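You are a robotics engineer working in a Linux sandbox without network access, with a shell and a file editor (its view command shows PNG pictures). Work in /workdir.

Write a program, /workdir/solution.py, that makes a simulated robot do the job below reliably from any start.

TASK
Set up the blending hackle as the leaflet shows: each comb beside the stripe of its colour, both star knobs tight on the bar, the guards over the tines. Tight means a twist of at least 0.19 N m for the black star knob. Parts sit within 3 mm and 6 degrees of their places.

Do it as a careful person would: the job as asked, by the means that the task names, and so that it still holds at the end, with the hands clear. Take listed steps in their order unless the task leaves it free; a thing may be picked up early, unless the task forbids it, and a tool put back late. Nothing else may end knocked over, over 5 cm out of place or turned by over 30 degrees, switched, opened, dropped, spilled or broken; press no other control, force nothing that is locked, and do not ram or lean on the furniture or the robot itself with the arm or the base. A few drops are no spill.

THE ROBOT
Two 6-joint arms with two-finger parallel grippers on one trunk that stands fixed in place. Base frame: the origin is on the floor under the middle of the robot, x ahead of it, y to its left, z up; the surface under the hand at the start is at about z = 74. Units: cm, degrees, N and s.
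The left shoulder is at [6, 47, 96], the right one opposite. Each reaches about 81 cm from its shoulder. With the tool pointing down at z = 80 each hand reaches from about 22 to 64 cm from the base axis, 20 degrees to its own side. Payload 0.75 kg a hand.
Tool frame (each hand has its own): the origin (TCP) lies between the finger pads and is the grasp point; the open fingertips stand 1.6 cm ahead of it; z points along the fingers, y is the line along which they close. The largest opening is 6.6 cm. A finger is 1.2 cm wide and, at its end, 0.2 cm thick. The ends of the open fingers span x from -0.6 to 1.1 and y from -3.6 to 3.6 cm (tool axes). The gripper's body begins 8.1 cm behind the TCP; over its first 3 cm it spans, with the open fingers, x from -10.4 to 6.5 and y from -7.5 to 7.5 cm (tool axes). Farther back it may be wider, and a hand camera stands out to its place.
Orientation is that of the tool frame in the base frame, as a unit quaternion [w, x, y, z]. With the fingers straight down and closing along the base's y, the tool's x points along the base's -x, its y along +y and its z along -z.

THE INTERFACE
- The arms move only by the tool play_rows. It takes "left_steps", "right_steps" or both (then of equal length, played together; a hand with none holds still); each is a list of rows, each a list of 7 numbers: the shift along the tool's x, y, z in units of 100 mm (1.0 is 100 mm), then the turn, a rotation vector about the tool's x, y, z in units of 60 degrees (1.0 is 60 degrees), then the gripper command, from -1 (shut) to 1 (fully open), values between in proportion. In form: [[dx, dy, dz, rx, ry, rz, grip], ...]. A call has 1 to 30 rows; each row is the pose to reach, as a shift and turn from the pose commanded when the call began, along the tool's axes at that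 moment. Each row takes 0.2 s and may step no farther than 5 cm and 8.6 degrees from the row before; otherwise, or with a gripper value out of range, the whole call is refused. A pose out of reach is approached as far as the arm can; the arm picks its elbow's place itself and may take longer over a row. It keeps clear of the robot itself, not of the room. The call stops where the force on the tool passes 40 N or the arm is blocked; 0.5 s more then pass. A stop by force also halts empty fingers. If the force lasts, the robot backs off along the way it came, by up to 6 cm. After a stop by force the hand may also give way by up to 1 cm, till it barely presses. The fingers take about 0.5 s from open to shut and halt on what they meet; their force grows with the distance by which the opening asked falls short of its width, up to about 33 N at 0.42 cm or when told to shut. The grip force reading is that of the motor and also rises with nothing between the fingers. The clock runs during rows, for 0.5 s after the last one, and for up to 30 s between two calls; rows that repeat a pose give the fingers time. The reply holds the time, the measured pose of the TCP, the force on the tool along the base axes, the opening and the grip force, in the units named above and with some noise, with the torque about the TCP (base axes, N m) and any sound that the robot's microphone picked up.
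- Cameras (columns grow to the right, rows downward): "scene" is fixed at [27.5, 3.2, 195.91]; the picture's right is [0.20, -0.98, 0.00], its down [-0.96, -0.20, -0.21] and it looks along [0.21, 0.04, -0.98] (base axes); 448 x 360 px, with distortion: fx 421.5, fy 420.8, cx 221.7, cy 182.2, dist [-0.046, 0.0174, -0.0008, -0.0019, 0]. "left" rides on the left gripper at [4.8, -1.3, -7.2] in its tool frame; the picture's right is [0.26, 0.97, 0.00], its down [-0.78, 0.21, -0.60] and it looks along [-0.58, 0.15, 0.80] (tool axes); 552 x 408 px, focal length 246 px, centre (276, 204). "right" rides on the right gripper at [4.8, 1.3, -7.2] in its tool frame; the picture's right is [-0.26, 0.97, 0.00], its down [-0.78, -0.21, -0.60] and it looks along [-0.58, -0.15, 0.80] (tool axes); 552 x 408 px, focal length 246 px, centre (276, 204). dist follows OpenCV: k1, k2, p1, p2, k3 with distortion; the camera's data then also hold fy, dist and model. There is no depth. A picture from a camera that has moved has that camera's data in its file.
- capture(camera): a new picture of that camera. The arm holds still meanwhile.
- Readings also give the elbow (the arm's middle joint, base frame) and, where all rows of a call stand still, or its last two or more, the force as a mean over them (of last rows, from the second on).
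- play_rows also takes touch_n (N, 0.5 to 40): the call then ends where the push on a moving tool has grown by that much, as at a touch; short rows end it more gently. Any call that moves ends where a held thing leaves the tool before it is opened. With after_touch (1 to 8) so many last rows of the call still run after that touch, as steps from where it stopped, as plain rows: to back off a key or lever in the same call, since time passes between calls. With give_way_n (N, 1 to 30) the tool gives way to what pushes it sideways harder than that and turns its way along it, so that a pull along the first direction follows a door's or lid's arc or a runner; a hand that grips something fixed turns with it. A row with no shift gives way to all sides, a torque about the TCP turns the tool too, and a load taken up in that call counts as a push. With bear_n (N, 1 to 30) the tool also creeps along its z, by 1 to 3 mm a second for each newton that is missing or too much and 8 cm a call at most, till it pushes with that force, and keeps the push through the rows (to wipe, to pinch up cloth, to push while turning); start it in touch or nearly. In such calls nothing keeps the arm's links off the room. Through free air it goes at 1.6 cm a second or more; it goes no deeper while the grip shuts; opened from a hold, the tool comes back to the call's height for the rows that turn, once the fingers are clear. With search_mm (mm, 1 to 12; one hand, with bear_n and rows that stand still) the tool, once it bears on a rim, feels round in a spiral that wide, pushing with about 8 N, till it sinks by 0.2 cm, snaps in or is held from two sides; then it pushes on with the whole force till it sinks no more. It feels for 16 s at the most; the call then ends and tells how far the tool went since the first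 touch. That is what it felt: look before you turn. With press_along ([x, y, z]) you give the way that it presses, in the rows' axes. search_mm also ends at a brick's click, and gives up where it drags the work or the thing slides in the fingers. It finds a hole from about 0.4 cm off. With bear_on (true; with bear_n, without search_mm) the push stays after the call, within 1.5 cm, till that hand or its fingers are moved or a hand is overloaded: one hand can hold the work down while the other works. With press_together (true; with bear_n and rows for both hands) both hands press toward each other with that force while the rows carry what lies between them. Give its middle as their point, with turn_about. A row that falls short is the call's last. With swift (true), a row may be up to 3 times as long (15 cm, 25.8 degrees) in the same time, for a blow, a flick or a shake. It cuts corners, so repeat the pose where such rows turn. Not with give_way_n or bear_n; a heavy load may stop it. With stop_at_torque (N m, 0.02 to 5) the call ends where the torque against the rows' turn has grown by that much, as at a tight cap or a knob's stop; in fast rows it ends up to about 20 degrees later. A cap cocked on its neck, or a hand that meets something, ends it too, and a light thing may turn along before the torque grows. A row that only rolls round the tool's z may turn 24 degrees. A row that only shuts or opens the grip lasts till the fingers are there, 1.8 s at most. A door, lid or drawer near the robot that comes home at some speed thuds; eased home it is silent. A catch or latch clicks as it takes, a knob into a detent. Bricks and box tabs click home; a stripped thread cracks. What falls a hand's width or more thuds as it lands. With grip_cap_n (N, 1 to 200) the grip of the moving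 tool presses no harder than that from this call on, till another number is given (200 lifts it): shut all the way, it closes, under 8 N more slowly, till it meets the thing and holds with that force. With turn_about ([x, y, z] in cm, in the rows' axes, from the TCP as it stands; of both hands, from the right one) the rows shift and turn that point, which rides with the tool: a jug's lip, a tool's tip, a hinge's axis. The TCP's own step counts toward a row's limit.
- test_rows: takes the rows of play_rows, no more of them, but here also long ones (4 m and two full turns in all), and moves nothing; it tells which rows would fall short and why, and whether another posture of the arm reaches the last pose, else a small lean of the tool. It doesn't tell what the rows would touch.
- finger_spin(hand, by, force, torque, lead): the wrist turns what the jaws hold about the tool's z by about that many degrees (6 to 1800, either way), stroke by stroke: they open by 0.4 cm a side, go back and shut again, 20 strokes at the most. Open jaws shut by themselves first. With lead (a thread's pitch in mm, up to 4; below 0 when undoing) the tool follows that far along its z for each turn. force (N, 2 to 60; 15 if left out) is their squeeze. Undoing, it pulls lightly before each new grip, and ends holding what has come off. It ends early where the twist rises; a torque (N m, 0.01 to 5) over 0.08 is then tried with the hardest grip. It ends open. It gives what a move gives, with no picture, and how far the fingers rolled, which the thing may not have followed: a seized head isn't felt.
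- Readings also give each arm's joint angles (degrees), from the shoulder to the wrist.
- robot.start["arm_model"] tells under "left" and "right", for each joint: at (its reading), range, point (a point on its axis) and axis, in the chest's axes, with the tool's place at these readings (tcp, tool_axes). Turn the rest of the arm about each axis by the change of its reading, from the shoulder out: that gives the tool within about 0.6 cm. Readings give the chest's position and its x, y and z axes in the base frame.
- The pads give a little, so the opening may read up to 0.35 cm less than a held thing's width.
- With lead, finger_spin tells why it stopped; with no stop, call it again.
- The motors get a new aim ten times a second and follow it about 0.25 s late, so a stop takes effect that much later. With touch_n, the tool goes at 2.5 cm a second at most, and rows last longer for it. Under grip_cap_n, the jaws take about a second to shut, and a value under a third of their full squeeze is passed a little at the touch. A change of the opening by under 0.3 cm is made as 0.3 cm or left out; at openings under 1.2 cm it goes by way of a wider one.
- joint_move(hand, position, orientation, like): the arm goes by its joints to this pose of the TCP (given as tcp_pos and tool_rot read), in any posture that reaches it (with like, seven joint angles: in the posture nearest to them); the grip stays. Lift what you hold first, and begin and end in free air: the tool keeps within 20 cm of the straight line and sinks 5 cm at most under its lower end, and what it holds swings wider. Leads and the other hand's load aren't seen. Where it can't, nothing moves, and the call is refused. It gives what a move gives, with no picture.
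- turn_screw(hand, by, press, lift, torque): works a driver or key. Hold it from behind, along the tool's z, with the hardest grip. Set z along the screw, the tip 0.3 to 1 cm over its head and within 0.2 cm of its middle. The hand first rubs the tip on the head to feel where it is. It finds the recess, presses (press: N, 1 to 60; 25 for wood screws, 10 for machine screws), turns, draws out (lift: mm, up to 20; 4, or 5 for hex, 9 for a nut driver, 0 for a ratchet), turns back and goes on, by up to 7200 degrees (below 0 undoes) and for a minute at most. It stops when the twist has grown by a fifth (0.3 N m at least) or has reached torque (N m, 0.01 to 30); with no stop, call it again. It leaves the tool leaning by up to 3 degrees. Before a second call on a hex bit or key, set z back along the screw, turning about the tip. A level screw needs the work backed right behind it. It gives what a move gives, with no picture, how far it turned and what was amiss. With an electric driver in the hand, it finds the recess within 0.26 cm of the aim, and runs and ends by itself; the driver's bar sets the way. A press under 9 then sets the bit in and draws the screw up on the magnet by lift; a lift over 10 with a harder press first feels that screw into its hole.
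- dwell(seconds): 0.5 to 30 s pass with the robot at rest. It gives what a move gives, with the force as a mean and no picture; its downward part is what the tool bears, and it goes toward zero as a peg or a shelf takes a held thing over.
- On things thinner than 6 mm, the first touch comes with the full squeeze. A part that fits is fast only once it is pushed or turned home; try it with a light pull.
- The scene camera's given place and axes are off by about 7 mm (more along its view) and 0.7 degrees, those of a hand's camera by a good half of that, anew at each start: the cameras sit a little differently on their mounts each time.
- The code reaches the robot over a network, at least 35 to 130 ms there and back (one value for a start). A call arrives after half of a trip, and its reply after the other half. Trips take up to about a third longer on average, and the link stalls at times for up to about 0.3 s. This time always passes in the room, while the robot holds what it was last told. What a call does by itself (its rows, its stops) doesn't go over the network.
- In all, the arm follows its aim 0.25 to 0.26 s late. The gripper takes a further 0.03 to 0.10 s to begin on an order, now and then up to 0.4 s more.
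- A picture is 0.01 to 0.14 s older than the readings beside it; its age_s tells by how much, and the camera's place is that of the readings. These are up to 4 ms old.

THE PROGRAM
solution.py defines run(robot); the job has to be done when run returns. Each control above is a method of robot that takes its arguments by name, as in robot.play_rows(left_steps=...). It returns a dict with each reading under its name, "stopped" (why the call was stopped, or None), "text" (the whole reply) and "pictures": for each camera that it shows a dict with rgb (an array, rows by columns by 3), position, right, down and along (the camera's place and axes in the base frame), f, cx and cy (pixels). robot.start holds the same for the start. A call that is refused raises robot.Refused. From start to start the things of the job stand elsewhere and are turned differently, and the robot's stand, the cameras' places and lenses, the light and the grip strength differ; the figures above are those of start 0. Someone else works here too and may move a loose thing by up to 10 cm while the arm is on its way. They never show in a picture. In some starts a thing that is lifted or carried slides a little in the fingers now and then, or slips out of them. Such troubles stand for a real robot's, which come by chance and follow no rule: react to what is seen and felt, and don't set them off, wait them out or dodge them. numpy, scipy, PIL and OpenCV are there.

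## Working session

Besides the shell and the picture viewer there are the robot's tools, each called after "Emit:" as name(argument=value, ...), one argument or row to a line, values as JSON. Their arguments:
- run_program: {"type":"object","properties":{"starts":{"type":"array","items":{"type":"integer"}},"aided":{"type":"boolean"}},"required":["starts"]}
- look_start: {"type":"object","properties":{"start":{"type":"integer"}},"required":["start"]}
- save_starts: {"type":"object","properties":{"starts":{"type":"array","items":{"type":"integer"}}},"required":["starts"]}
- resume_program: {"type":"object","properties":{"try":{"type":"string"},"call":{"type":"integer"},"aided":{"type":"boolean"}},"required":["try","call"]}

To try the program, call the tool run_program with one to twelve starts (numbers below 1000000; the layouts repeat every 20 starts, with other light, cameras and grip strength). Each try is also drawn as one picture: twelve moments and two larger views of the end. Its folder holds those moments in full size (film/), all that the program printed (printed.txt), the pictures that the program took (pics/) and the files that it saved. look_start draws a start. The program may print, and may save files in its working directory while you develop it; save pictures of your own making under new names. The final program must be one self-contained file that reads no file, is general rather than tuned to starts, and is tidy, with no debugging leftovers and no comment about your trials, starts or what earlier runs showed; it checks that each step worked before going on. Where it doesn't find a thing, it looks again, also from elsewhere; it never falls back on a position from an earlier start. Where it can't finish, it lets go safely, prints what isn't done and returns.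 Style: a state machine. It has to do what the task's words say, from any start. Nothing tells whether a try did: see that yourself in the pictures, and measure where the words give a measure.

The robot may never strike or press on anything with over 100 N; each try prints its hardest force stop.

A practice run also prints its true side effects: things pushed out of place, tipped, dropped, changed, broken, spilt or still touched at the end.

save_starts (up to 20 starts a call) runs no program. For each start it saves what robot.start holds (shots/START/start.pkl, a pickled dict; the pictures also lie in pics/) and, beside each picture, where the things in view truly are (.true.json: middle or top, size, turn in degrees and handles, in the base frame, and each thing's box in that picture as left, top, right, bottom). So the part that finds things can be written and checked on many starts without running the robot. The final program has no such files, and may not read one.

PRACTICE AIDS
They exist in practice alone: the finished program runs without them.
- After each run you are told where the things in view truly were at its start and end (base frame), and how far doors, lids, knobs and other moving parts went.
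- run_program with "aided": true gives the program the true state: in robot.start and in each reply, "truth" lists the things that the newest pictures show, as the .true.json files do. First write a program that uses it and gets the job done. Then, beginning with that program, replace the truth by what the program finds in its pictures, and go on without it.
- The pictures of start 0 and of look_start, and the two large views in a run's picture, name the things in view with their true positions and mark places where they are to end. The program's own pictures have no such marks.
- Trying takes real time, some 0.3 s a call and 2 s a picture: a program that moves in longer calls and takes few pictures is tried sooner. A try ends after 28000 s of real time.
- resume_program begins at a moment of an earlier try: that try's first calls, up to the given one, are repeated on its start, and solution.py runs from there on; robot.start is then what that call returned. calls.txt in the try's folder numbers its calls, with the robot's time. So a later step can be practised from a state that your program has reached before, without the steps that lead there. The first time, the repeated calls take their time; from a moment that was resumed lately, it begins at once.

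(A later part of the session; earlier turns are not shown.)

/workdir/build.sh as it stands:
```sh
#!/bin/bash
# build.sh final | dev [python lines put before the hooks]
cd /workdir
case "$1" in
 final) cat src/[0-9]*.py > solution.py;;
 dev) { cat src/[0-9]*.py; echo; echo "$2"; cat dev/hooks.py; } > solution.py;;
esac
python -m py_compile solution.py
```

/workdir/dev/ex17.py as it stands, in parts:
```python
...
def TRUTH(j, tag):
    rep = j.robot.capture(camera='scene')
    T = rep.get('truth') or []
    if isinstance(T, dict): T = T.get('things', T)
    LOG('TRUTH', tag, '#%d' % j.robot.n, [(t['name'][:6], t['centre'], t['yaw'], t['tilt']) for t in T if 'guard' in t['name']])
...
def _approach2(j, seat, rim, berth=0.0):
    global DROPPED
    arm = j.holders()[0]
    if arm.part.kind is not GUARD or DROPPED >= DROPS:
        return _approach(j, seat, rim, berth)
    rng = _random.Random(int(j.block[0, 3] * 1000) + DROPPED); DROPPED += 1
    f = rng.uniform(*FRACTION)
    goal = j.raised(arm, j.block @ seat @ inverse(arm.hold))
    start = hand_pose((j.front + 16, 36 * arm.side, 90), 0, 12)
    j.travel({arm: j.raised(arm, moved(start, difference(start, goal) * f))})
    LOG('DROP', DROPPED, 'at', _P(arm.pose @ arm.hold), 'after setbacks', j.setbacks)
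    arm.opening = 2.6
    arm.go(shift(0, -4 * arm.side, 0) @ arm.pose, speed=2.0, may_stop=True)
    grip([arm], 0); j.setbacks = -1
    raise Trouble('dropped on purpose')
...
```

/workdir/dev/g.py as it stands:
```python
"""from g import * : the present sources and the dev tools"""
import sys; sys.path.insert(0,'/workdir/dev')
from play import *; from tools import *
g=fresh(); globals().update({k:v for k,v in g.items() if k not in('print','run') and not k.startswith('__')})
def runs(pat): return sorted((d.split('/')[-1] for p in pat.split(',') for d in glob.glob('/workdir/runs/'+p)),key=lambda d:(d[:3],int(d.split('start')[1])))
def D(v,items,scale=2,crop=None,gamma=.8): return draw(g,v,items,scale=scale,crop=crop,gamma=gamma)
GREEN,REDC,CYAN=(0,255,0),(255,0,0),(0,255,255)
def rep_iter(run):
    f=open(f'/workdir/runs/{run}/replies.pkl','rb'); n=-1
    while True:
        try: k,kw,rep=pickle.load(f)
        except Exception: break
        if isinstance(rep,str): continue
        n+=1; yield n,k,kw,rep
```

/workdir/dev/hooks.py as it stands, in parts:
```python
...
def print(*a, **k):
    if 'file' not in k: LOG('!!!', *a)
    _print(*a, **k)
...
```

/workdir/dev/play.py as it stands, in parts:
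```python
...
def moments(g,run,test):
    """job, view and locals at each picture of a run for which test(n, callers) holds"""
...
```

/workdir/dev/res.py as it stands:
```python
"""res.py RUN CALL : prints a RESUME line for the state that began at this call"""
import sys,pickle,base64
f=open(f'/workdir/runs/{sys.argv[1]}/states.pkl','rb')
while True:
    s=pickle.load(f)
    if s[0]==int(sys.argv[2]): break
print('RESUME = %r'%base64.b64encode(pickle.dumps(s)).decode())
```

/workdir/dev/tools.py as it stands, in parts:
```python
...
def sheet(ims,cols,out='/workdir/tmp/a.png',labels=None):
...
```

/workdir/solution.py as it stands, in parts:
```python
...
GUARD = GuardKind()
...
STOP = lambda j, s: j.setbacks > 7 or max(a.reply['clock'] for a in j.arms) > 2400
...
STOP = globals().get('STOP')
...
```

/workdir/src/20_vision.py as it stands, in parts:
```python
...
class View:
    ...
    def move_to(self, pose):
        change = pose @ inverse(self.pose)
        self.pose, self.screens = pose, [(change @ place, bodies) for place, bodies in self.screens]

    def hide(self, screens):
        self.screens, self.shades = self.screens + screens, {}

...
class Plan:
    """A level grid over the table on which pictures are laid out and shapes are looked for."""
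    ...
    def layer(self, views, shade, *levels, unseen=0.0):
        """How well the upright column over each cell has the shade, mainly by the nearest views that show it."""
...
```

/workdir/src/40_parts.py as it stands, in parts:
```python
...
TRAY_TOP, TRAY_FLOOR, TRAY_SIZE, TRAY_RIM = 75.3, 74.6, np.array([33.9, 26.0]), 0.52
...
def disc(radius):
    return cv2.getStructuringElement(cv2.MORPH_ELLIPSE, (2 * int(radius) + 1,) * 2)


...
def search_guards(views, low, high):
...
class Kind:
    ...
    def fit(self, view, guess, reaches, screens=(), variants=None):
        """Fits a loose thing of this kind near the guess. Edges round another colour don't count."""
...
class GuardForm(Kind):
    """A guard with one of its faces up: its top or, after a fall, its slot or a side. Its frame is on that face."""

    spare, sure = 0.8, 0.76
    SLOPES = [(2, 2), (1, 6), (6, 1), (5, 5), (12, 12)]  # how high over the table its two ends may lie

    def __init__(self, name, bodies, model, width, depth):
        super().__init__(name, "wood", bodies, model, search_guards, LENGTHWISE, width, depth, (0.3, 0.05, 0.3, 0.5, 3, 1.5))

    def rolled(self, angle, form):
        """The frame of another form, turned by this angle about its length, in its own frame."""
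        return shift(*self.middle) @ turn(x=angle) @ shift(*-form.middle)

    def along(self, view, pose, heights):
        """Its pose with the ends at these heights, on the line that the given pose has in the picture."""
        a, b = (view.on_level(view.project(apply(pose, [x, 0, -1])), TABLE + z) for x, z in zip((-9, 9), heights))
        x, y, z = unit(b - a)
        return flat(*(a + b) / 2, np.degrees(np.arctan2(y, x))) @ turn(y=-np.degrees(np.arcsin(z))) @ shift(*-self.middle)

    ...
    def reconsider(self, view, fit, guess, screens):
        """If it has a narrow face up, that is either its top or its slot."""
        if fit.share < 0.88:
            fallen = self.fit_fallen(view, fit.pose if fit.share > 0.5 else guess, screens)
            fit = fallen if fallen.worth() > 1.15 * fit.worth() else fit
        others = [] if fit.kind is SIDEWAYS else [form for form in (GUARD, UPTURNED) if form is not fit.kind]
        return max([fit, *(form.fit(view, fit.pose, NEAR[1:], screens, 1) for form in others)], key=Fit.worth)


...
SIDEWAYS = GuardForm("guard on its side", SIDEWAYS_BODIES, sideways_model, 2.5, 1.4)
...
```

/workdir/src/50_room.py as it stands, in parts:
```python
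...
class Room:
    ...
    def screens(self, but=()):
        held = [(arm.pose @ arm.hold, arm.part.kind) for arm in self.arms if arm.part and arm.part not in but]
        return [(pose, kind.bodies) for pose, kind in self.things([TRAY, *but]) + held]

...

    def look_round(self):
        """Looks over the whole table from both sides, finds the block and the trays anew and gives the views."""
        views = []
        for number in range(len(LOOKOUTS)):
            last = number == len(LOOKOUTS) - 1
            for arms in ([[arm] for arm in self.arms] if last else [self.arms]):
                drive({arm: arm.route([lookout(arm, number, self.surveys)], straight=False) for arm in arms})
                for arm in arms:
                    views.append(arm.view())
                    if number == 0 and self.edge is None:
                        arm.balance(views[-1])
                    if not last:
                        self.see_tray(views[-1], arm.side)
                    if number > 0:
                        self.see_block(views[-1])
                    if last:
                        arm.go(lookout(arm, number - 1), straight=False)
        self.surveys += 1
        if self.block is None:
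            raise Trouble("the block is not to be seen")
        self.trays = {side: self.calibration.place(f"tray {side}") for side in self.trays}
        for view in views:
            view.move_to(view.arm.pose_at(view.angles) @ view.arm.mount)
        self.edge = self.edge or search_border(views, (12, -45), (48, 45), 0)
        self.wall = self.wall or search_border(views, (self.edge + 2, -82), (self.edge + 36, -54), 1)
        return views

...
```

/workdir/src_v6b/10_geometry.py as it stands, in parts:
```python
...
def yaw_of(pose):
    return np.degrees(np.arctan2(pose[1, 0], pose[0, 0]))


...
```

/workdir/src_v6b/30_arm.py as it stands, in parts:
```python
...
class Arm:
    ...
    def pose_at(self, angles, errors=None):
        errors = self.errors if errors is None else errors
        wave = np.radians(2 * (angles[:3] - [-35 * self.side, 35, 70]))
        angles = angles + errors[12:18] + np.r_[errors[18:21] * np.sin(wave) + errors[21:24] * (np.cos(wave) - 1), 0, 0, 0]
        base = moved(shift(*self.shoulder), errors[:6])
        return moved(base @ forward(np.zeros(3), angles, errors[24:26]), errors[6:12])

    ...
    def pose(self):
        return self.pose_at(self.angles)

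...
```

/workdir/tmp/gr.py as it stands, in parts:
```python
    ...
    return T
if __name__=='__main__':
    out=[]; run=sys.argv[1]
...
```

```bash
cd /workdir; grep -vE "see_block|see_tray|  spot|^      |askew|centre|aim " runs/035_start312/log.txt | cut -c1-190 | head -90
```

```text
=== GUARD #679 t1256 real 1
    #680 t1260 r rows 18 tip [ 37.68 -40.97  80.57] miss [0.29 0.06 0.3 ] lean 12 w 3.88 F [1.2, 0.8, 5.3] 
  sight #681r share 0.99 n 152 guard [ 43.76 -41.62  77.75] yaw 175 tilt 0 off [ 0.03 -0.02  0.1   0.04 -0.07  0.  ]
    #682 grip r 2.9 -> 2.89 0.0
    #683 t1263 r rows 6 tip [ 38.29 -41.04  75.96] miss [ 0.01  0.06 -0.01] lean 12 w 2.89 F [-0.3, 0.4, 4.4] 
    #684 grip r 0.0 -> 1.48 23.9
    #685 t1266 r rows 5 tip [ 38.1  -41.06  78.75] miss [-0.2  -0.05 -0.19] lean 12 w 1.48 F [0.0, 0.1, -7.8] 
  see_held #686r share 0.97 n 148 guard moved [ 0.    0.05  0.04 -0.22  0.36 -0.43]
    #687 t1271 r rows 22 tip [35.2  -7.05 88.41] miss [ 0.16 -0.2  -0.17] lean 11 w 1.48 F [-5.5, -8.4, -0.4] 
  see_held #688r share 0.92 n 140 guard moved [ 0.    0.05  0.05 -0.25  0.27 -0.39]
    #689 t1273 r rows 3 tip [35.18 -6.83 87.67] miss [0.15 0.05 0.24] lean 12 w 1.48 F [1.7, 1.2, 4.2] 
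  see_held #690r share 0.95 n 145 guard moved [-0.    0.05  0.04 -0.1   0.35 -0.37]
    #691 t1274 r rows 4 tip [35.03 -6.84 86.76] miss [0.02 0.04 0.04] lean 12 w 1.48 F [1.3, 2.2, 4.5] 
  see_held #692r share 0.96 n 145 guard moved [ 0.01  0.04  0.06 -0.24  0.23 -0.39]
    #693 t1276 r rows 4 tip [35.02 -6.77 85.84] miss [-0.01  0.07  0.03] lean 12 w 1.48 F [1.2, 0.3, 3.4] push [ 0.47  0.46 -1.  ] twist 0.05
    #694 t1277 r rows 4 tip [34.97 -6.72 84.7 ] miss [-0.05  0.15 -0.01] lean 12 w 1.48 F [1.2, 1.8, 3.1] push [ 0.8   0.66 -1.23] twist 0.07
  lower   LOWER guard attempt 0 [-0.05  0.15  0.19]
  see_held #695r share 0.93 n 141 guard moved [ 0.    0.04  0.04  0.12  0.25 -0.32]
    #696 t1279 r rows 2 tip [34.9  -6.78 84.52] miss [-0.11  0.09 -0.16] lean 12 w 1.48 F [1.6, 2.3, 2.2] 
    #697 t1280 r rows 2 tip [34.94 -6.83 84.5 ] miss [-0.07  0.05 -0.01] lean 12 w 1.48 F [-0.4, -1.6, 1.7] 
    #698 t1281 r rows 2 tip [34.93 -6.84 84.5 ] miss [-0.08  0.05  0.  ] lean 12 w 1.48 F [-1.6, -1.4, 2.1] 
    #699 t1282 r rows 1 tip [35.09 -6.91 84.47] miss [ 0.07 -0.03 -0.03] lean 12 w 1.48 F [2.2, 2.7, 3.6] 
    #700 t1282 r rows 1 tip [35.09 -6.9  84.47] miss [ 0.07 -0.01 -0.  ] lean 12 w 1.48 F [-1.1, -2.1, 4.0] 
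    #701 grip r 2.3 -> 2.32 0.0
    #702 t1285 r rows 5 tip [34.94 -6.97 87.59] miss [-0.09 -0.1  -0.37] lean 11 w 2.32 F [1.0, 0.7, -5.3] 
    #703 t1286 r rows 5 tip [ 33.3  -11.97  88.16] miss [-0.01  0.13  0.13] lean 12 w 6.54 F [6.4, 8.4, -1.4] 
  seated #704r share 0.96 n 106 CONFIRM guard True shares [0.96] views 1 [ 0.02  0.1  -0.04 -3.54  0.06 -0.22]
=== CHOOSE #704 t1286 real 29
=== ADJUST #704 t1286 real 29
    #705 t1289 r rows 7 tip [36.5  -1.91 86.72] miss [-0.04 -0.32 -0.15] lean 12 w 3.15 F [-4.2, -6.3, 2.1] 
  follow #706r share 0.97 n 106 FOLLOW roll 3.5 moved [ 0.07 -0.02  0.   -0.   -0.13  0.07] tips [-0.4   0.16  0.46]
    #707 t1290 r rows 3 tip [36.55 -1.6  86.78] miss [-0.03 -0.06 -0.02] lean 12 w 3.15 F [-1.8, -2.9, 2.2] 
    #708 t1291 r rows 2 tip [36.65 -1.47 86.8 ] miss [0.06 0.05 0.01] lean 13 w 3.15 F [-0.4, -1.0, 1.5] 
    #709 t1292 r rows 1 tip [36.57 -1.46 86.74] miss [-0.02  0.06 -0.05] lean 13 w 3.15 F [-1.7, -3.0, 0.6] 
    #710 t1293 r rows 2 tip [36.57 -1.44 86.73] miss [-0.02  0.08 -0.  ] lean 13 w 3.15 F [2.2, 1.9, 3.0] 
    #711 t1294 r rows 1 tip [36.54 -1.61 86.64] miss [-0.05 -0.09 -0.08] lean 12 w 3.15 F [-5.6, -9.5, -0.3] 
    #712 t1295 r rows 5 tip [36.68 -1.42 85.76] miss [0.14 0.19 0.48] lean 13 w 3.15 F [1.2, 0.5, 4.0] 
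    #713 grip r 2.7 -> 2.66 0.0
    #714 grip r 3.1 -> 3.15 0.0
  follow #715r share 0.98 n 103 FOLLOW roll 3.5 moved [ 0.03 -0.02 -0.03 -0.    0.05 -0.07] tips [ 0.    0.23 -0.93]
    #716 grip r 2.1 -> 2.17 0.2
    #717 grip r 3.1 -> 3.04 0.0
    #718 t1301 r rows 5 tip [36.45 -1.75 87.26] miss [-0.04 -0.18 -0.52] lean 12 w 3.04 F [1.2, 1.2, -5.7] 
    #719 t1304 r rows 7 tip [ 33.31 -11.88  88.28] miss [-0.01  0.21  0.25] lean 12 w 6.54 F [7.8, 8.6, -1.1] 
  seated #720r share 0.98 n 108 CONFIRM guard True shares [0.98] views 1 [ 0.03  0.02 -0.04 -0.32  0.09 -0.2 ]
  adjust   ADJUST way 1 leads [-0.04 -0.04] now x 0.03 roll 0.3
=== CHOOSE #720 t1304 real 39
=== GUARD #720 t1304 real 39
    #721 t1307 r rows 15 tip [ 40.5  -30.66  80.44] miss [0.12 0.22 0.16] lean 12 w 3.95 F [1.6, 2.1, 4.1] 
  sight #722r share 0.97 n 148 guard [ 46.82 -31.14  77.73] yaw 178 tilt 1 off [-0.01  0.09  0.06 -0.53  0.38 -0.08]
    #723 grip r 2.9 -> 2.85 0.1
    #724 t1310 r rows 6 tip [ 41.43 -31.09  76.03] miss [ 0.09 -0.12  0.13] lean 13 w 2.85 F [0.1, 0.5, 2.8] 
    #725 grip r 0.0 -> 1.48 23.8
    #726 t1313 r rows 5 tip [ 41.3  -31.09  78.58] miss [-0.15 -0.03 -0.38] lean 12 w 1.48 F [0.2, 0.2, -7.4] 
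  see_held #727r share 0.96 n 137 guard moved [-0.01 -0.02  0.08 -0.21 -0.09  0.41]
    #728 t1318 r rows 21 tip [31.83 -5.93 88.56] miss [ 0.   -0.23 -0.03] lean 12 w 1.48 F [-5.4, -8.4, -1.5] 
  see_held #729r share 0.93 n 133 guard moved [-0.01 -0.02  0.1  -0.29 -0.18  0.33]
    #730 t1320 r rows 4 tip [31.96 -5.63 87.66] miss [0.15 0.1  0.27] lean 13 w 1.48 F [0.5, 1.8, 3.9] 
  see_held #731r share 0.92 n 130 guard moved [-0.   -0.02  0.11 -0.4  -0.2   0.34]
    #732 t1322 r rows 4 tip [31.86 -5.7  86.81] miss [0.05 0.02 0.13] lean 13 w 1.48 F [0.4, 0.9, 4.3] 
  see_held #733r share 0.98 n 140 guard moved [-0.01 -0.01  0.11 -0.24 -0.16  0.3 ]
    #734 t1323 r rows 4 tip [31.85 -5.64 85.79] miss [-0.01  0.06  0.01] lean 13 w 1.48 F [1.8, 1.0, 3.4] push [ 0.57  0.74 -1.04] twist 0.04
    #735 t1324 r rows 4 tip [31.8  -5.69 84.73] miss [-0.03  0.01  0.05] lean 13 w 1.48 F [1.2, 1.6, 3.2] push [-0.63 -1.09  1.17] twist 0.04
  lower   LOWER guard attempt 0 [-0.03  0.01  0.25]
  see_held #736r share 0.99 n 142 guard moved [-0.01 -0.01  0.09 -0.26 -0.24  0.29]
    #737 grip r 2.3 -> 2.32 0.0
    #738 t1327 r rows 5 tip [31.7  -5.78 87.85] miss [-0.04 -0.11 -0.34] lean 12 w 2.32 F [1.9, 1.8, -5.5] 
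    #739 t1329 r rows 5 tip [ 29.99 -10.87  88.07] miss [-0.1   0.17  0.04] lean 12 w 6.61 F [6.2, 9.3, -1.0] 
  seated #740r share 1.00 n 156 CONFIRM guard True shares [1.] views 1 [ 0.06 -0.15  0.    6.49  0.08  0.08]
=== CHOOSE #740 t1329 real 58
=== ADJUST #740 t1329 real 58
    #741 t1331 r rows 7 tip [33.74 -0.84 87.08] miss [ 0.01 -0.13  0.16] lean 12 w 3.12 F [-0.7, -2.4, 2.6] 
  follow #742r share 0.97 n 85 FOLLOW roll -6.5 moved [ 0.02 -0.01  0.02 -0.    0.02  0.  ] tips [-0.14 -0.24  0.75]
    #743 t1332 r rows 2 tip [33.65 -0.82 86.97] miss [-0.08 -0.12 -0.14] lean 12 w 3.12 F [-3.5, -5.8, 1.2] 
    #744 t1333 r rows 2 tip [33.61 -0.67 86.97] miss [-0.13  0.02 -0.03] lean 12 w 3.12 F [-0.3, -0.2, 2.0] 
    #745 t1334 r rows 2 tip [33.61 -0.67 86.96] miss [-0.13  0.02 -0.01] lean 12 w 3.12 F [-2.6, -3.6, 2.0] 
    #746 t1335 r rows 2 tip [33.84 -0.75 86.98] miss [ 0.1  -0.06  0.02] lean 12 w 3.12 F [-2.4, -5.4, 2.5] 
    #747 t1336 r rows 2 tip [33.81 -0.64 86.97] miss [ 0.08  0.05 -0.02] lean 12 w 3.12 F [-1.7, -1.8, 2.4] 
    #748 t1338 r rows 5 tip [33.89 -0.46 85.55] miss [0.08 0.18 0.19] lean 13 w 3.12 F [0.6, 1.4, 3.8] 
    #749 grip r 2.7 -> 2.7 0.0
    #750 grip r 3.1 -> 3.12 0.0
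  follow #751r share 0.92 n 77 FOLLOW roll -6.5 moved [ 0.02  0.02 -0.   -0.    0.05  0.12] tips [ 0.14 -0.23 -1.13]
    #752 grip r 2.1 -> 2.09 0.0
    #753 grip r 3.1 -> 3.12 0.1
    #754 t1344 r rows 5 tip [33.67 -0.65 87.2 ] miss [-0.1  -0.12 -0.48] lean 12 w 3.12 F [1.7, 1.1, -6.9] 
    #755 t1346 r rows 7 tip [ 30.06 -10.78  88.25] miss [-0.03  0.26  0.22] lean 12 w 6.61 F [6.2, 10.1, -1.8] 
  seated #756r share 0.97 n 152 CONFIRM guard True shares [0.97] views 1 [ 0.06 -0.17  0.    7.06 -0.05 -0.05]
  adjust   ADJUST way -1 leads [-0.04  0.02] now x 0.06 roll -7.0
=== CHOOSE #756 t1346 real 70
=== ADJUST #756 t1346 real 70
```

```bash
cd /workdir; cat > dev/drop.sh <<'E'
#!/bin/bash
# drop.sh DROPS LOW HIGH SEED [RUN CALL]
cd /workdir; ./build.sh dev "STOP = lambda j, s: j.setbacks > 6; DROPS = $1; FRACTION = ($2, $3); SEED = $4" && cat dev/ex17.py >> solution.py && python dev/res.py ${5:-033_start312} ${6:-679} >> solution.py
E
chmod +x dev/drop.sh; sed -i 's/int(j.block\[0, 3\] \* 1000) + DROPPED)/int(j.block[0, 3] * 10) * 1000 + 50 * SEED + DROPPED)/' dev/ex17.py; dev/drop.sh 3 0 .6 0
cat > dev/dl.sh <<'E'
#!/bin/bash
grep -E "^(DROP|TRUTH|!!!|=== (GUARD|INSP)|REFUSED|Trace|[A-Za-z]*Error)|STOP|ROLL|MEET|support 0\.[6-9]|support 1|  sight|CONFIRM guard" /workdir/runs/$1/log.txt | sed -E 's/ guesses.*//' | uniq | cut -c1-${2:-170}
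E
chmod +x dev/dl.sh
```

```text
(no output)
```

Emit:
resume_program(
  try="033_start312",
  call=679,
  aided=true,
)

```text
start 312: the program ran to its end; ended at 1652 s after 236 calls; force stops 3, the hardest at 46 N; side effects: none; picture: runs/036_start312/film.png
truly, at the start (base frame, cm): hackle block middle [47.9, -4.6, 76.8], turned -148.0 degrees; fine blue comb middle [54.9, 39.2, 79.2], turned 40.0 degrees; fine blue comb middle [41.1, 27.9, 79.2], turned 21.0 degrees; fine blue comb middle [31.8, 23.3, 79.2], turned 48.0 degrees; fine blue comb middle [57.0, 25.8, 79.2], turned 136.0 degrees; coarse red comb middle [53.1, 31.3, 79.2], turned 130.0 degrees; coarse red comb middle [41.7, 36.1, 79.2], turned -118.0 degrees; coarse red comb middle [47.0, 25.2, 79.2], turned 82.0 degrees; coarse red comb middle [37.4, 34.1, 79.2], turned -94.0 degrees; clamp bar middle [41.4, -19.4, 74.6], turned -169.0 degrees; tine guard middle [47.5, -31.2, 76.6], turned -2.0 degrees; tine guard middle [44.5, -41.7, 76.6], turned -5.0 degrees; black star knob middle [29.5, -42.8, 75.5], turned 72.0 degrees; black star knob middle [35.3, -45.2, 75.5], turned -169.0 degrees; hackle comb tray middle [44.3, 29.3, 74.6], turned -90.0 degrees; hackle bar tray middle [44.7, -38.7, 74.6], turned -95.0 degrees
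truly, at the end (base frame, cm): hackle block middle [35.8, -1.1, 76.8], turned -108.0 degrees; fine blue comb middle [38.2, 0.4, 81.0], turned -108.0 degrees; fine blue comb middle [36.8, -3.8, 81.0], turned -108.0 degrees; fine blue comb middle [35.3, -8.1, 81.0], turned 72.0 degrees; fine blue comb middle [39.5, 4.7, 81.0], turned 72.0 degrees; coarse red comb middle [36.3, 5.8, 81.0], turned 72.0 degrees; coarse red comb middle [33.5, -2.8, 81.0], turned 72.0 degrees; coarse red comb middle [34.9, 1.5, 81.0], turned 72.0 degrees; coarse red comb middle [32.1, -7.1, 81.0], turned -108.0 degrees; clamp bar middle [35.9, -1.1, 78.2], turned -108.0 degrees; tine guard middle [45.0, 39.0, 75.4], turned -8.0 degrees; tine guard middle [43.0, -19.0, 74.8], turned 18.0 degrees; black star knob middle [39.6, 10.4, 79.7], turned -156.0 degrees; black star knob middle [32.0, -12.7, 79.7], turned -25.0 degrees; hackle comb tray middle [44.3, 29.3, 74.6], turned -90.0 degrees; hackle bar tray middle [44.7, -38.7, 74.6], turned -95.0 degrees
guard: dropped on purpose
guard: dropped on purpose
guard: dropped on purpose
guard: the guard lies otherwise than it seemed
guard: the left arm was stopped: stopped in row 3 (left hand): the force on the tool passed its limit at 40 N (the readings are from after the stop); the commanded pose is now the measured one
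guard: the guard lies otherwise than it seemed
guard: the left arm was stopped: stopped in row 3 (left hand): the force on the tool passed its limit at 46 N (the readings are from after the stop); the commanded pose is now the measured one
guard: the guard lies otherwise than it seemed
guard: the left arm was stopped: stopped in row 3 (left hand): the force on the tool passed its limit at 40 N (the readings are from after the stop); the commanded pose is now the measured one
guard: the guard lies otherwise than it seemed
```

```bash
cd /workdir; dev/dl.sh 036_start312 200
```

```text
=== GUARD #679 t1256 real 1
  sight #681r share 1.00 n 152 guard [ 43.76 -41.63  77.73] yaw 175 tilt 0 off [ 0.03 -0.01  0.08 -0.07 -0.05 -0.02]
DROP 1 at [ 42.23 -20.2   91.22] yaw -148 tilt 1 after setbacks 0
!!! guard: dropped on purpose
  seated #712r share 0.00 n 45 CONFIRM guard False shares [0. 0.] views 2 [-0.07  0.26 -0.02 -6.55  0.2   0.18]
  seated #716r share 0.00 n 58 CONFIRM guard False shares [0. 0.] views 2 [-0.32  0.03  0.01  2.92 -0.06  0.79]
TRUTH 1 #717 [('tine g', [47.5, -31.2, 76.6], -2.0, 0), ('tine g', [43.0, -19.0, 74.8], 18.0, 90)]
=== GUARD #717 t1308 real 43
  sight #719r share 0.96 n 147 guard [ 46.81 -31.14  77.7 ] yaw 178 tilt 1 off [ 0.    0.08 -0.04 -0.66  0.25  0.01]
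DROP 2 at [ 42.86 -23.24  91.13] yaw -155 tilt 0 after setbacks 0
!!! guard: dropped on purpose
  seated #750r share 0.00 n 43 CONFIRM guard False shares [0. 0.] views 2 [-0.55  0.27  0.02 -4.78  0.38  0.17]
  seated #754r share 0.00 n 67 CONFIRM guard False shares [0. 0.] views 2 [-0.13  0.17  0.01 -1.56 -0.17  0.09]
      guard on its side [ 42.31 -18.99  75.53] yaw 18 tilt 3 support 0.80
      guard on its side [ 40.   -20.7   76.91] yaw 156 tilt 5 support 0.96
      upturned guard [50.46 41.45 75.11] yaw 0 tilt 2 support 0.61
      guard on its side [29.81 40.07 88.97] yaw 90 tilt 8 support 0.63
TRUTH 2 #755 [('tine g', [40.7, -20.8, 76.4], -24.0, 90), ('tine g', [43.0, -19.0, 74.8], 18.0, 90)]
=== GUARD #755 t1362 real 180
  sight #757r share 0.92 n 152 guard on its side [ 39.89 -20.77  77.24] yaw 156 tilt 2 off [ 0.07  0.08  0.34  2.97  0.74 -0.36]
  meeting   MEET [35.13 12.   92.8 ] yaw 90 tilt 58 ease 19.1
  roll_over #767l share 0.98 n 130 ROLL angle 90 form guard seen guard off [-0.07 -0.02 -0.16  1.99  0.32 -0.37]
DROP 3 at [45.12 35.12 91.83] yaw 178 tilt 11 after setbacks 0
!!! guard: dropped on purpose
  seated #799r share 0.00 n 44 CONFIRM guard False shares [0. 0.] views 2 [-0.07  0.27 -0.   -7.07  0.03 -0.44]
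  seated #803r share 0.00 n 76 CONFIRM guard False shares [0. 0.] views 2 [ -0.02   0.16  -0.   -14.46  -0.02   0.78]
TRUTH 3 #804 [('tine g', [45.0, 39.0, 75.4], -8.0, 90), ('tine g', [43.0, -19.0, 74.8], 18.0, 90)]
=== GUARD #804 t1469 real 251
  sight #807l share 0.80 n 130 guard [43.56 39.1  78.52] yaw 172 tilt 11 off [ 0.76 -0.21  1.85 10.94 -0.9   0.44]
  sight #809l share 1.00 n 147 guard on its side [44.25 38.99 75.97] yaw 172 tilt 0 off [0. 0. 0. 0. 0. 0.]
!!! guard: the guard lies otherwise than it seemed
=== GUARD #809 t1487 real 269
  sight #811l share 1.00 n 160 guard on its side [44.27 39.02 76.02] yaw 172 tilt 0 off [-0.01 -0.03  0.05  0.01 -0.05 -0.02]
#814 STOP play_rows {} clock: 1495.5
!!! guard: the left arm was stopped: stopped in row 3 (left hand): the force on the tool passed its limit at 40 N (the readings are from after the stop); the commanded pose is now the measured one
  seated #835r share 0.00 n 44 CONFIRM guard False shares [0. 0.] views 2 [-0.33  0.3   0.01 -1.01  0.29  0.18]
  seated #839r share 0.00 n 78 CONFIRM guard False shares [0. 0.] views 2 [-0.16  0.19  0.02 -0.67 -0.09  0.01]
TRUTH 3 #840 [('tine g', [45.0, 39.0, 75.4], -8.0, 90), ('tine g', [43.0, -19.0, 74.8], 18.0, 90)]
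=== GUARD #840 t1529 real 304
  sight #843l share 0.91 n 139 guard on its side [43.84 39.02 76.25] yaw 172 tilt 2 off [0. 0. 0. 0. 0. 0.]
!!! guard: the guard lies otherwise than it seemed
=== GUARD #843 t1537 real 314
  sight #845l share 1.00 n 157 guard on its side [44.25 39.02 76.  ] yaw 172 tilt 0 off [-0.41 -0.04 -0.25  1.38  0.09  0.08]
#848 STOP play_rows {} clock: 1550.4
!!! guard: the left arm was stopped: stopped in row 3 (left hand): the force on the tool passed its limit at 46 N (the readings are from after the stop); the commanded pose is now the measured one
  seated #869r share 0.00 n 47 CONFIRM guard False shares [0. 0.] views 2 [-0.3   0.3  -0.01 -5.55  0.3  -0.06]
  seated #873r share 0.00 n 74 CONFIRM guard False shares [0. 0.] views 2 [-0.21  0.    0.04 -0.28  0.17  0.25]
TRUTH 3 #874 [('tine g', [45.0, 39.0, 75.4], -8.0, 90), ('tine g', [43.0, -19.0, 74.8], 18.0, 90)]
=== GUARD #874 t1584 real 353
  sight #877l share 0.99 n 145 guard on its side [44.25 39.02 75.97] yaw 172 tilt 0 off [0. 0. 0. 0. 0. 0.]
!!! guard: the guard lies otherwise than it seemed
=== GUARD #877 t1592 real 359
  sight #879l share 0.99 n 159 guard on its side [44.23 39.   76.  ] yaw 172 tilt 0 off [ 0.02  0.02  0.03  0.11 -0.05  0.04]
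#882 STOP play_rows {} clock: 1600.7
!!! guard: the left arm was stopped: stopped in row 3 (left hand): the force on the tool passed its limit at 40 N (the readings are from after the stop); the commanded pose is now the measured one
  seated #903r share 0.00 n 46 CONFIRM guard False shares [0. 0.] views 2 [-0.34  0.29  0.02 -3.77  0.49 -0.09]
  seated #907r share 0.00 n 73 CONFIRM guard False shares [0. 0.] views 2 [-0.14  0.19  0.02 -0.89 -0.09 -0.03]
TRUTH 3 #908 [('tine g', [45.0, 39.0, 75.4], -8.0, 90), ('tine g', [43.0, -19.0, 74.8], 18.0, 90)]
=== GUARD #908 t1634 real 396
  sight #911l share 0.77 n 127 guard [43.86 39.   78.28] yaw 172 tilt 9 off [ 0.43 -0.52  2.51  8.81 -0.27 -0.24]
  sight #913l share 0.99 n 152 guard on its side [44.26 39.02 75.96] yaw 172 tilt 0 off [0. 0. 0. 0. 0. 0.]
!!! guard: the guard lies otherwise than it seemed
```

View /workdir/runs/036_start312/film.png

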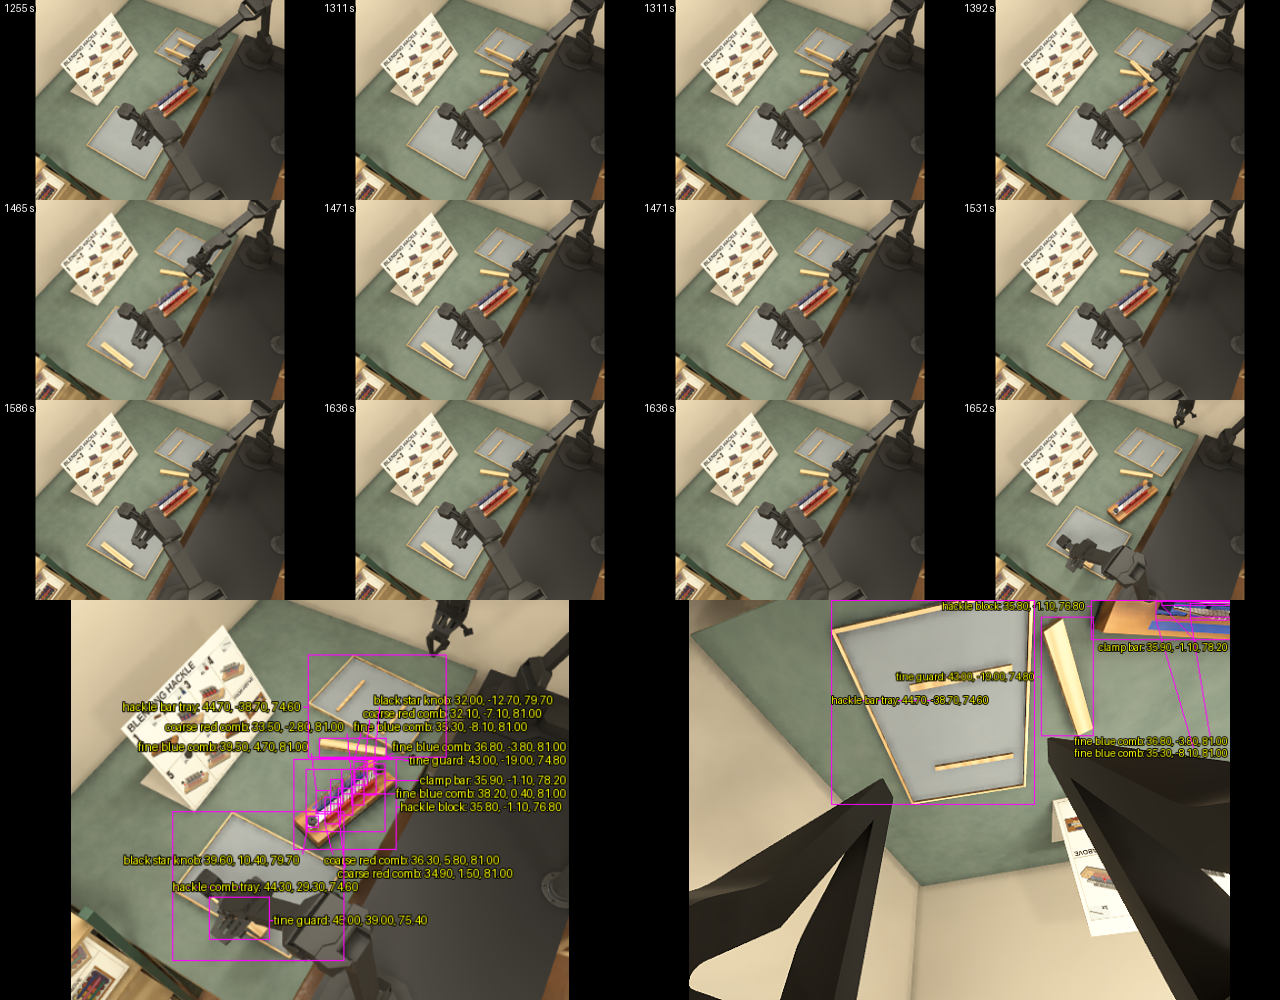

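```bash
cd /workdir; grep -A7 "sight #811l" runs/036_start312/log.txt | cut -c1-170; grep -A5 "sight #845l" runs/036_start312/log.txt | cut -c1-170; grep -A24 "sight #757r" runs/036_start312/log.txt | cut -c1-170; cat > tmp/f5.py <<'E'
import sys; sys.path.insert(0,'/workdir/dev')
from g import *
ims=[]
for j,v,loc in moments(g,'036_start312',lambda n,c:n in (757,764,767,811,807) or 'roll_over' in c):
    ims.append(cv2.resize(np.clip(v.rgb,0,255).astype('u1')[::-1,::-1],None,fx=.9,fy=.9)); print(v.n,v.chain)
sheet(ims[:6],3)
E
python tmp/f5.py
```

```text
  sight #811l share 1.00 n 160 guard on its side [44.27 39.02 76.02] yaw 172 tilt 0 off [-0.01 -0.03  0.05  0.01 -0.05 -0.02]
    #812 grip l 3.9 -> 3.95 0.1
    #813 t1494 l rows 6 tip [38.96 39.75 75.28] miss [0.15 0.   0.53] lean 12 w 3.95 F [-8.2, 0.3, 26.1] 
#814 STOP play_rows {} clock: 1495.5
!!! guard: the left arm was stopped: stopped in row 3 (left hand): the force on the tool passed its limit at 40 N (the readings are from after the stop); the commanded po
=== RECOVER #814 t1496 real 275
=== SURVEY #814 t1496 real 275
    #815 t1499 l rows 13 tip [ 28.96  35.04 105.56] miss [-0.04  0.04 -0.44] lean 10 w 3.95 F [1.8, 0.2, -4.9] 
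  sight #845l share 1.00 n 157 guard on its side [44.25 39.02 76.  ] yaw 172 tilt 0 off [-0.41 -0.04 -0.25  1.38  0.09  0.08]
    #846 grip l 3.9 -> 3.95 0.0
    #847 t1549 l rows 7 tip [38.66 39.8  75.24] miss [-0.14  0.05  0.53] lean 12 w 3.95 F [-13.0, 1.7, 27.4] 
#848 STOP play_rows {} clock: 1550.4
!!! guard: the left arm was stopped: stopped in row 3 (left hand): the force on the tool passed its limit at 46 N (the readings are from after the stop); the commanded po
=== RECOVER #848 t1550 real 323
  sight #757r share 0.92 n 152 guard on its side [ 39.89 -20.77  77.24] yaw 156 tilt 2 off [ 0.07  0.08  0.34  2.97  0.74 -0.36]
    #758 grip r 3.9 -> 3.99 0.1
    #759 t1399 r rows 6 tip [ 44.98 -23.07  76.  ] miss [ 0.04 -0.1  -0.  ] lean 12 w 3.99 F [0.9, 0.8, 3.5] 
    #760 grip r 0.0 -> 2.55 24.0
    #761 t1402 r rows 5 tip [ 44.82 -23.14  78.64] miss [-0.15 -0.06 -0.33] lean 12 w 2.55 F [1.0, 0.7, -6.6] 
  see_held #762r share 0.83 n 155 guard on its side moved [ 0.08 -0.05 -0.12  0.25 -1.01 -0.27]
  meeting   MEET [35.13 12.   92.8 ] yaw 90 tilt 58 ease 19.1
    #763 t1408 r rows 27 tip [36.14  6.18 92.11] miss [ 0.1  -0.15 -0.1 ] lean 58 w 2.55 F [-2.2, -7.0, 2.2] 
  see_held #764r share 0.78 n 143 guard on its side moved [ 0.1  -0.06 -0.16  0.17 -1.08 -0.31]
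    #765 t1413 l rows 16 tip [40.25 20.88 98.82] miss [ 0.03  0.1  -0.08] lean 38 w 6.57 F [-10.0, 4.0, -2.4] 
    #766 t1415 l rows 6 tip [38.18 19.16 95.48] miss [0.19 0.09 0.1 ] lean 39 w 6.57 F [11.5, -4.6, 0.7] 
    #768 t1417 l rows 7 tip [35.7  17.29 91.84] miss [0.04 0.   0.13] lean 40 w 6.57 F [1.3, -0.4, 3.2] 
    #769 grip l 0.0 -> 1.48 23.8
    #770 grip r 6.6 -> 6.54 0.0
    #771 t1422 r rows 9 tip [28.61  4.81 96.66] miss [ 0.03  0.2  -0.09] lean 58 w 6.54 F [2.3, 12.6, -3.7] 
    #772 t1426 r rows 18 tip [ 28.99 -34.96 106.17] miss [-0.01  0.04  0.17] lean 10 w 6.54 F [6.5, 3.3, 2.1] 
  see_held #773l share 0.98 n 128 guard moved [ 0.06 -0.01  0.01 -0.04 -0.18  0.05]
  roll_over #767l share 0.98 n 130 ROLL angle 90 form guard seen guard off [-0.07 -0.02 -0.16  1.99  0.32 -0.37]
    #774 t1431 l rows 20 tip [39.43 35.32 91.07] miss [-0.05 -0.13 -0.15] lean 11 w 1.48 F [7.5, -3.1, -1.8] 
DROP 3 at [45.12 35.12 91.83] yaw 178 tilt 11 after setbacks 0
    #775 t1432 l rows 5 tip [39.3  31.29 90.93] miss [-0.13 -0.04 -0.14] lean 12 w 2.58 F [-6.3, 2.7, -1.4] 
    #776 grip l 0.0 -> 0.0 18.9
!!! guard: dropped on purpose
=== RECOVER #776 t1433 real 222
    #777 grip l 2.3 -> 2.32 0.0
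757 ['sight', 'take', 'guard', 'step']
764 ['roll_over', 'guard', 'step', '_step2']
767 ['roll_over', 'guard', 'step', '_step2']
773 ['roll_over', 'guard', 'step', '_step2']
807 ['sight', 'take', 'guard', 'step']
811 ['sight', 'take', 'guard', 'step']
```

View /workdir/tmp/a.png

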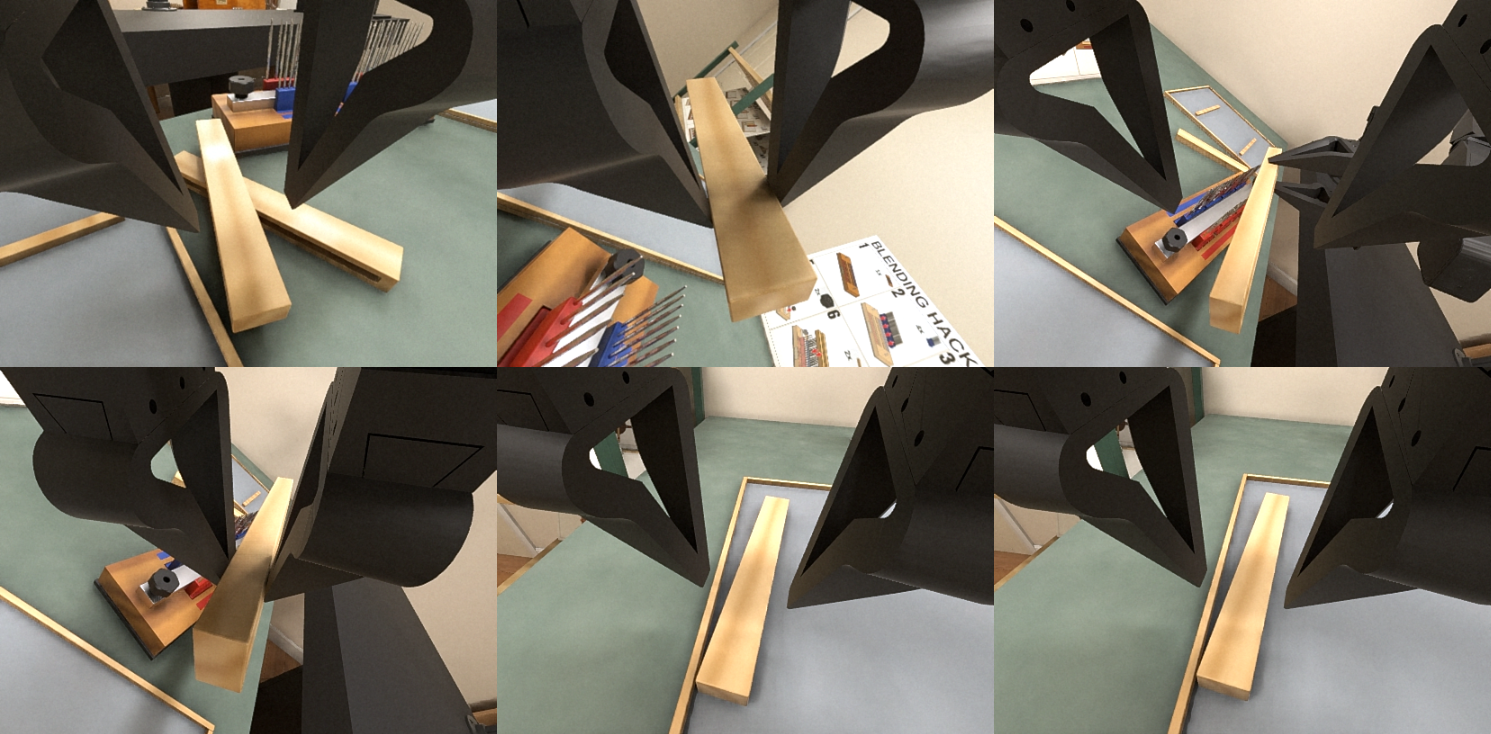

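```bash
cd /workdir; grep -A6 spot_fallen runs/036_start312/log.txt | grep -E "support|guesses" | cut -c1-250 | head -12; cat > tmp/f6.py <<'E'
import sys,time; sys.path.insert(0,'/workdir/dev')
from g import *
for j,v,loc in moments(g,'036_start312',lambda n,c:n in (807,843,911,757)):
    p=loc['part']; sc=j.screens([p]); f=p.kind.fit(v,p.pose,WIDEST,sc)
    print(v.n,'plain %.2f %d'%(f.share,f.count),p.pose[:3,3],f.pose[:3,3])
    for name,guess in (('fit',f.pose),('guess',p.pose)):
        o=[]
        for h in [(1,1),(2,2),(3.5,3.5),(1,4),(4,1),(1,6),(6,1),(5,5)]:
            r=SIDEWAYS.fit(v,SIDEWAYS.along(v,guess,h),WIDEST,sc); o.append('%s %.2f'%(h,r.share))
        print('  ',name,o)
E
python tmp/f6.py
```

```text
      guard on its side [ 42.31 -18.99  75.53] yaw 18 tilt 3 support 0.80
      guard on its side [ 42.31 -18.99  75.53] yaw 18 tilt 3 support 0.80
      guard on its side [ 42.31 -18.99  75.53] yaw 18 tilt 3 support 0.80
      guard on its side [ 40.   -20.7   76.91] yaw 156 tilt 5 support 0.96
      guard on its side [ 40.   -20.7   76.91] yaw 156 tilt 5 support 0.96
      guard on its side [ 40.   -20.7   76.91] yaw 156 tilt 5 support 0.96
757 plain 0.92 152 [ 40.   -20.7   76.91] [ 39.89 -20.77  77.24]
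   fit ['(1, 1) 0.89', '(2, 2) 0.89', '(3.5, 3.5) 0.89', '(1, 4) 0.89', '(4, 1) 0.83', '(1, 6) 0.52', '(6, 1) 0.83', '(5, 5) 0.91']
   guess ['(1, 1) 0.89', '(2, 2) 0.89', '(3.5, 3.5) 0.89', '(1, 4) 0.89', '(4, 1) 0.89', '(1, 6) 0.50', '(6, 1) 0.83', '(5, 5) 0.91']
807 plain 0.80 130 [44.28 38.79 76.67] [43.56 39.1  78.52]
   fit ['(1, 1) 1.00', '(2, 2) 0.74', '(3.5, 3.5) 0.74', '(1, 4) 0.88', '(4, 1) 0.74', '(1, 6) 0.71', '(6, 1) 0.53', '(5, 5) 0.57']
   guess ['(1, 1) 1.00', '(2, 2) 1.00', '(3.5, 3.5) 0.74', '(1, 4) 0.88', '(4, 1) 0.73', '(1, 6) 0.59', '(6, 1) 0.45', '(5, 5) 0.72']
843 plain 0.85 133 [43.97 39.01 78.81] [43.47 39.12 78.95]
   fit ['(1, 1) 1.00', '(2, 2) 0.91', '(3.5, 3.5) 0.52', '(1, 4) 1.00', '(4, 1) 0.74', '(1, 6) 0.74', '(6, 1) 0.70', '(5, 5) 0.57']
   guess ['(1, 1) 1.00', '(2, 2) 0.72', '(3.5, 3.5) 0.53', '(1, 4) 0.90', '(4, 1) 0.65', '(1, 6) 0.75', '(6, 1) 0.70', '(5, 5) 0.59']
911 plain 0.77 127 [44.22 38.43 75.77] [43.86 39.   78.28]
   fit ['(1, 1) 0.95', '(2, 2) 0.70', '(3.5, 3.5) 0.63', '(1, 4) 0.94', '(4, 1) 0.69', '(1, 6) 0.53', '(6, 1) 0.54', '(5, 5) 0.54']
   guess ['(1, 1) 0.95', '(2, 2) 0.81', '(3.5, 3.5) 0.72', '(1, 4) 0.94', '(4, 1) 0.69', '(1, 6) 0.47', '(6, 1) 0.52', '(5, 5) 0.52']
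```

```bash
cd /workdir; sed -i 's/SLOPES = \[(2, 2), (1, 6), (6, 1), (5, 5), (12, 12)\]/SLOPES = [(1, 1), (2.4, 2.4), (1, 4), (4, 1), (4.5, 4.5), (1, 7), (7, 1), (12, 12)]/; s/if fit.share < 0.88:/if fit.share < 0.9:/' src/40_parts.py; grep -A1 "spot_fallen" runs/036_start312/log.txt | cut -c1-250 | head; grep -A9 "guard edge" runs/036_start312/log.txt | head -12;  cat > tmp/f7.py <<'E'
import sys,time; sys.path.insert(0,'/workdir/dev')
from g import *
import play
def surveys(run):
    out=[];cur=[]
    for j,v,loc in moments(g,run,lambda n,c:'look_round' in c):
        cur.append(v)
        if len(cur)==8:
            for u in cur: u.arm=getattr(j,u.arm.name); u.move_to(u.arm.pose_at(u.angles)@u.arm.mount)
            yield j,cur; cur=[]
if __name__=='__main__':
  ims=[]
  for k,(j,V) in enumerate(surveys('036_start312')):
    if k not in (0,2): continue
    j.loose=[]
    for v in V: v.hide(j.screens())
    plan=Plan((j.edge+.5,-66),(j.edge+46,58),.25)
    wood=plan.layer(V,"wood",TRAY_TOP+.6,TRAY_TOP+1.5,unseen=-1); light=plan.layer(V,"light",TRAY_TOP+2,unseen=-1)
    ridge=np.sqrt(cv2.morphologyEx(light,cv2.MORPH_TOPHAT,disc(2/plan.cell)))+.3*wood
    ims.append(np.dstack([np.clip(ridge*120+50,0,255).astype('u1')[::-1,::-1]]*3).repeat(2,0).repeat(2,1))
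    print([(*q[:2,3].round().tolist(),round(yaw_of(q))) for q in search_guards(V,(j.edge+.5,-66),(j.edge+46,58))])
  sheet(ims,1)
E
python tmp/f7.py
```

```text
  spot_fallen  share 0.84 n 73 
      guard on its side [ 42.31 -18.99  75.53] yaw 18 tilt 3 support 0.80
  spot  share 0.29 n 33 guard edge 21.6 
      [ 46.81 -31.06  77.74] yaw 178 tilt 0 0.98 131
      [ 44.34 -14.52  91.28] yaw -149 tilt 2 0.29 33
      [ 46.81 -31.07  77.75] yaw 178 tilt 0 0.98 131
      [ 42.42 -18.92  76.42] yaw 19 tilt 8 0.87 97
      [ 36.67 -34.72  77.86] yaw 84 tilt 2 0.65 22
      [ 53.18 -31.25  77.79] yaw -2 tilt 0 0.67 85
      [36.59 56.12 77.39] yaw -0 tilt 0 0.67 29
      [ 52.15 -34.74  77.47] yaw 84 tilt 16 0.57 57
      -> 2
--
  spot  share 0.45 n 45 guard edge 21.6 
[(46.0, -31.0, 177), (42.0, -20.0, 21), (36.0, -34.0, 84), (55.0, -31.0, 0), (35.0, 57.0, 0), (52.0, -36.0, 84)]
[(44.0, 39.0, 174), (42.0, -20.0, 18), (36.0, -34.0, 84), (34.0, 57.0, 0), (51.0, 42.0, 0), (52.0, -36.0, 84)]
```

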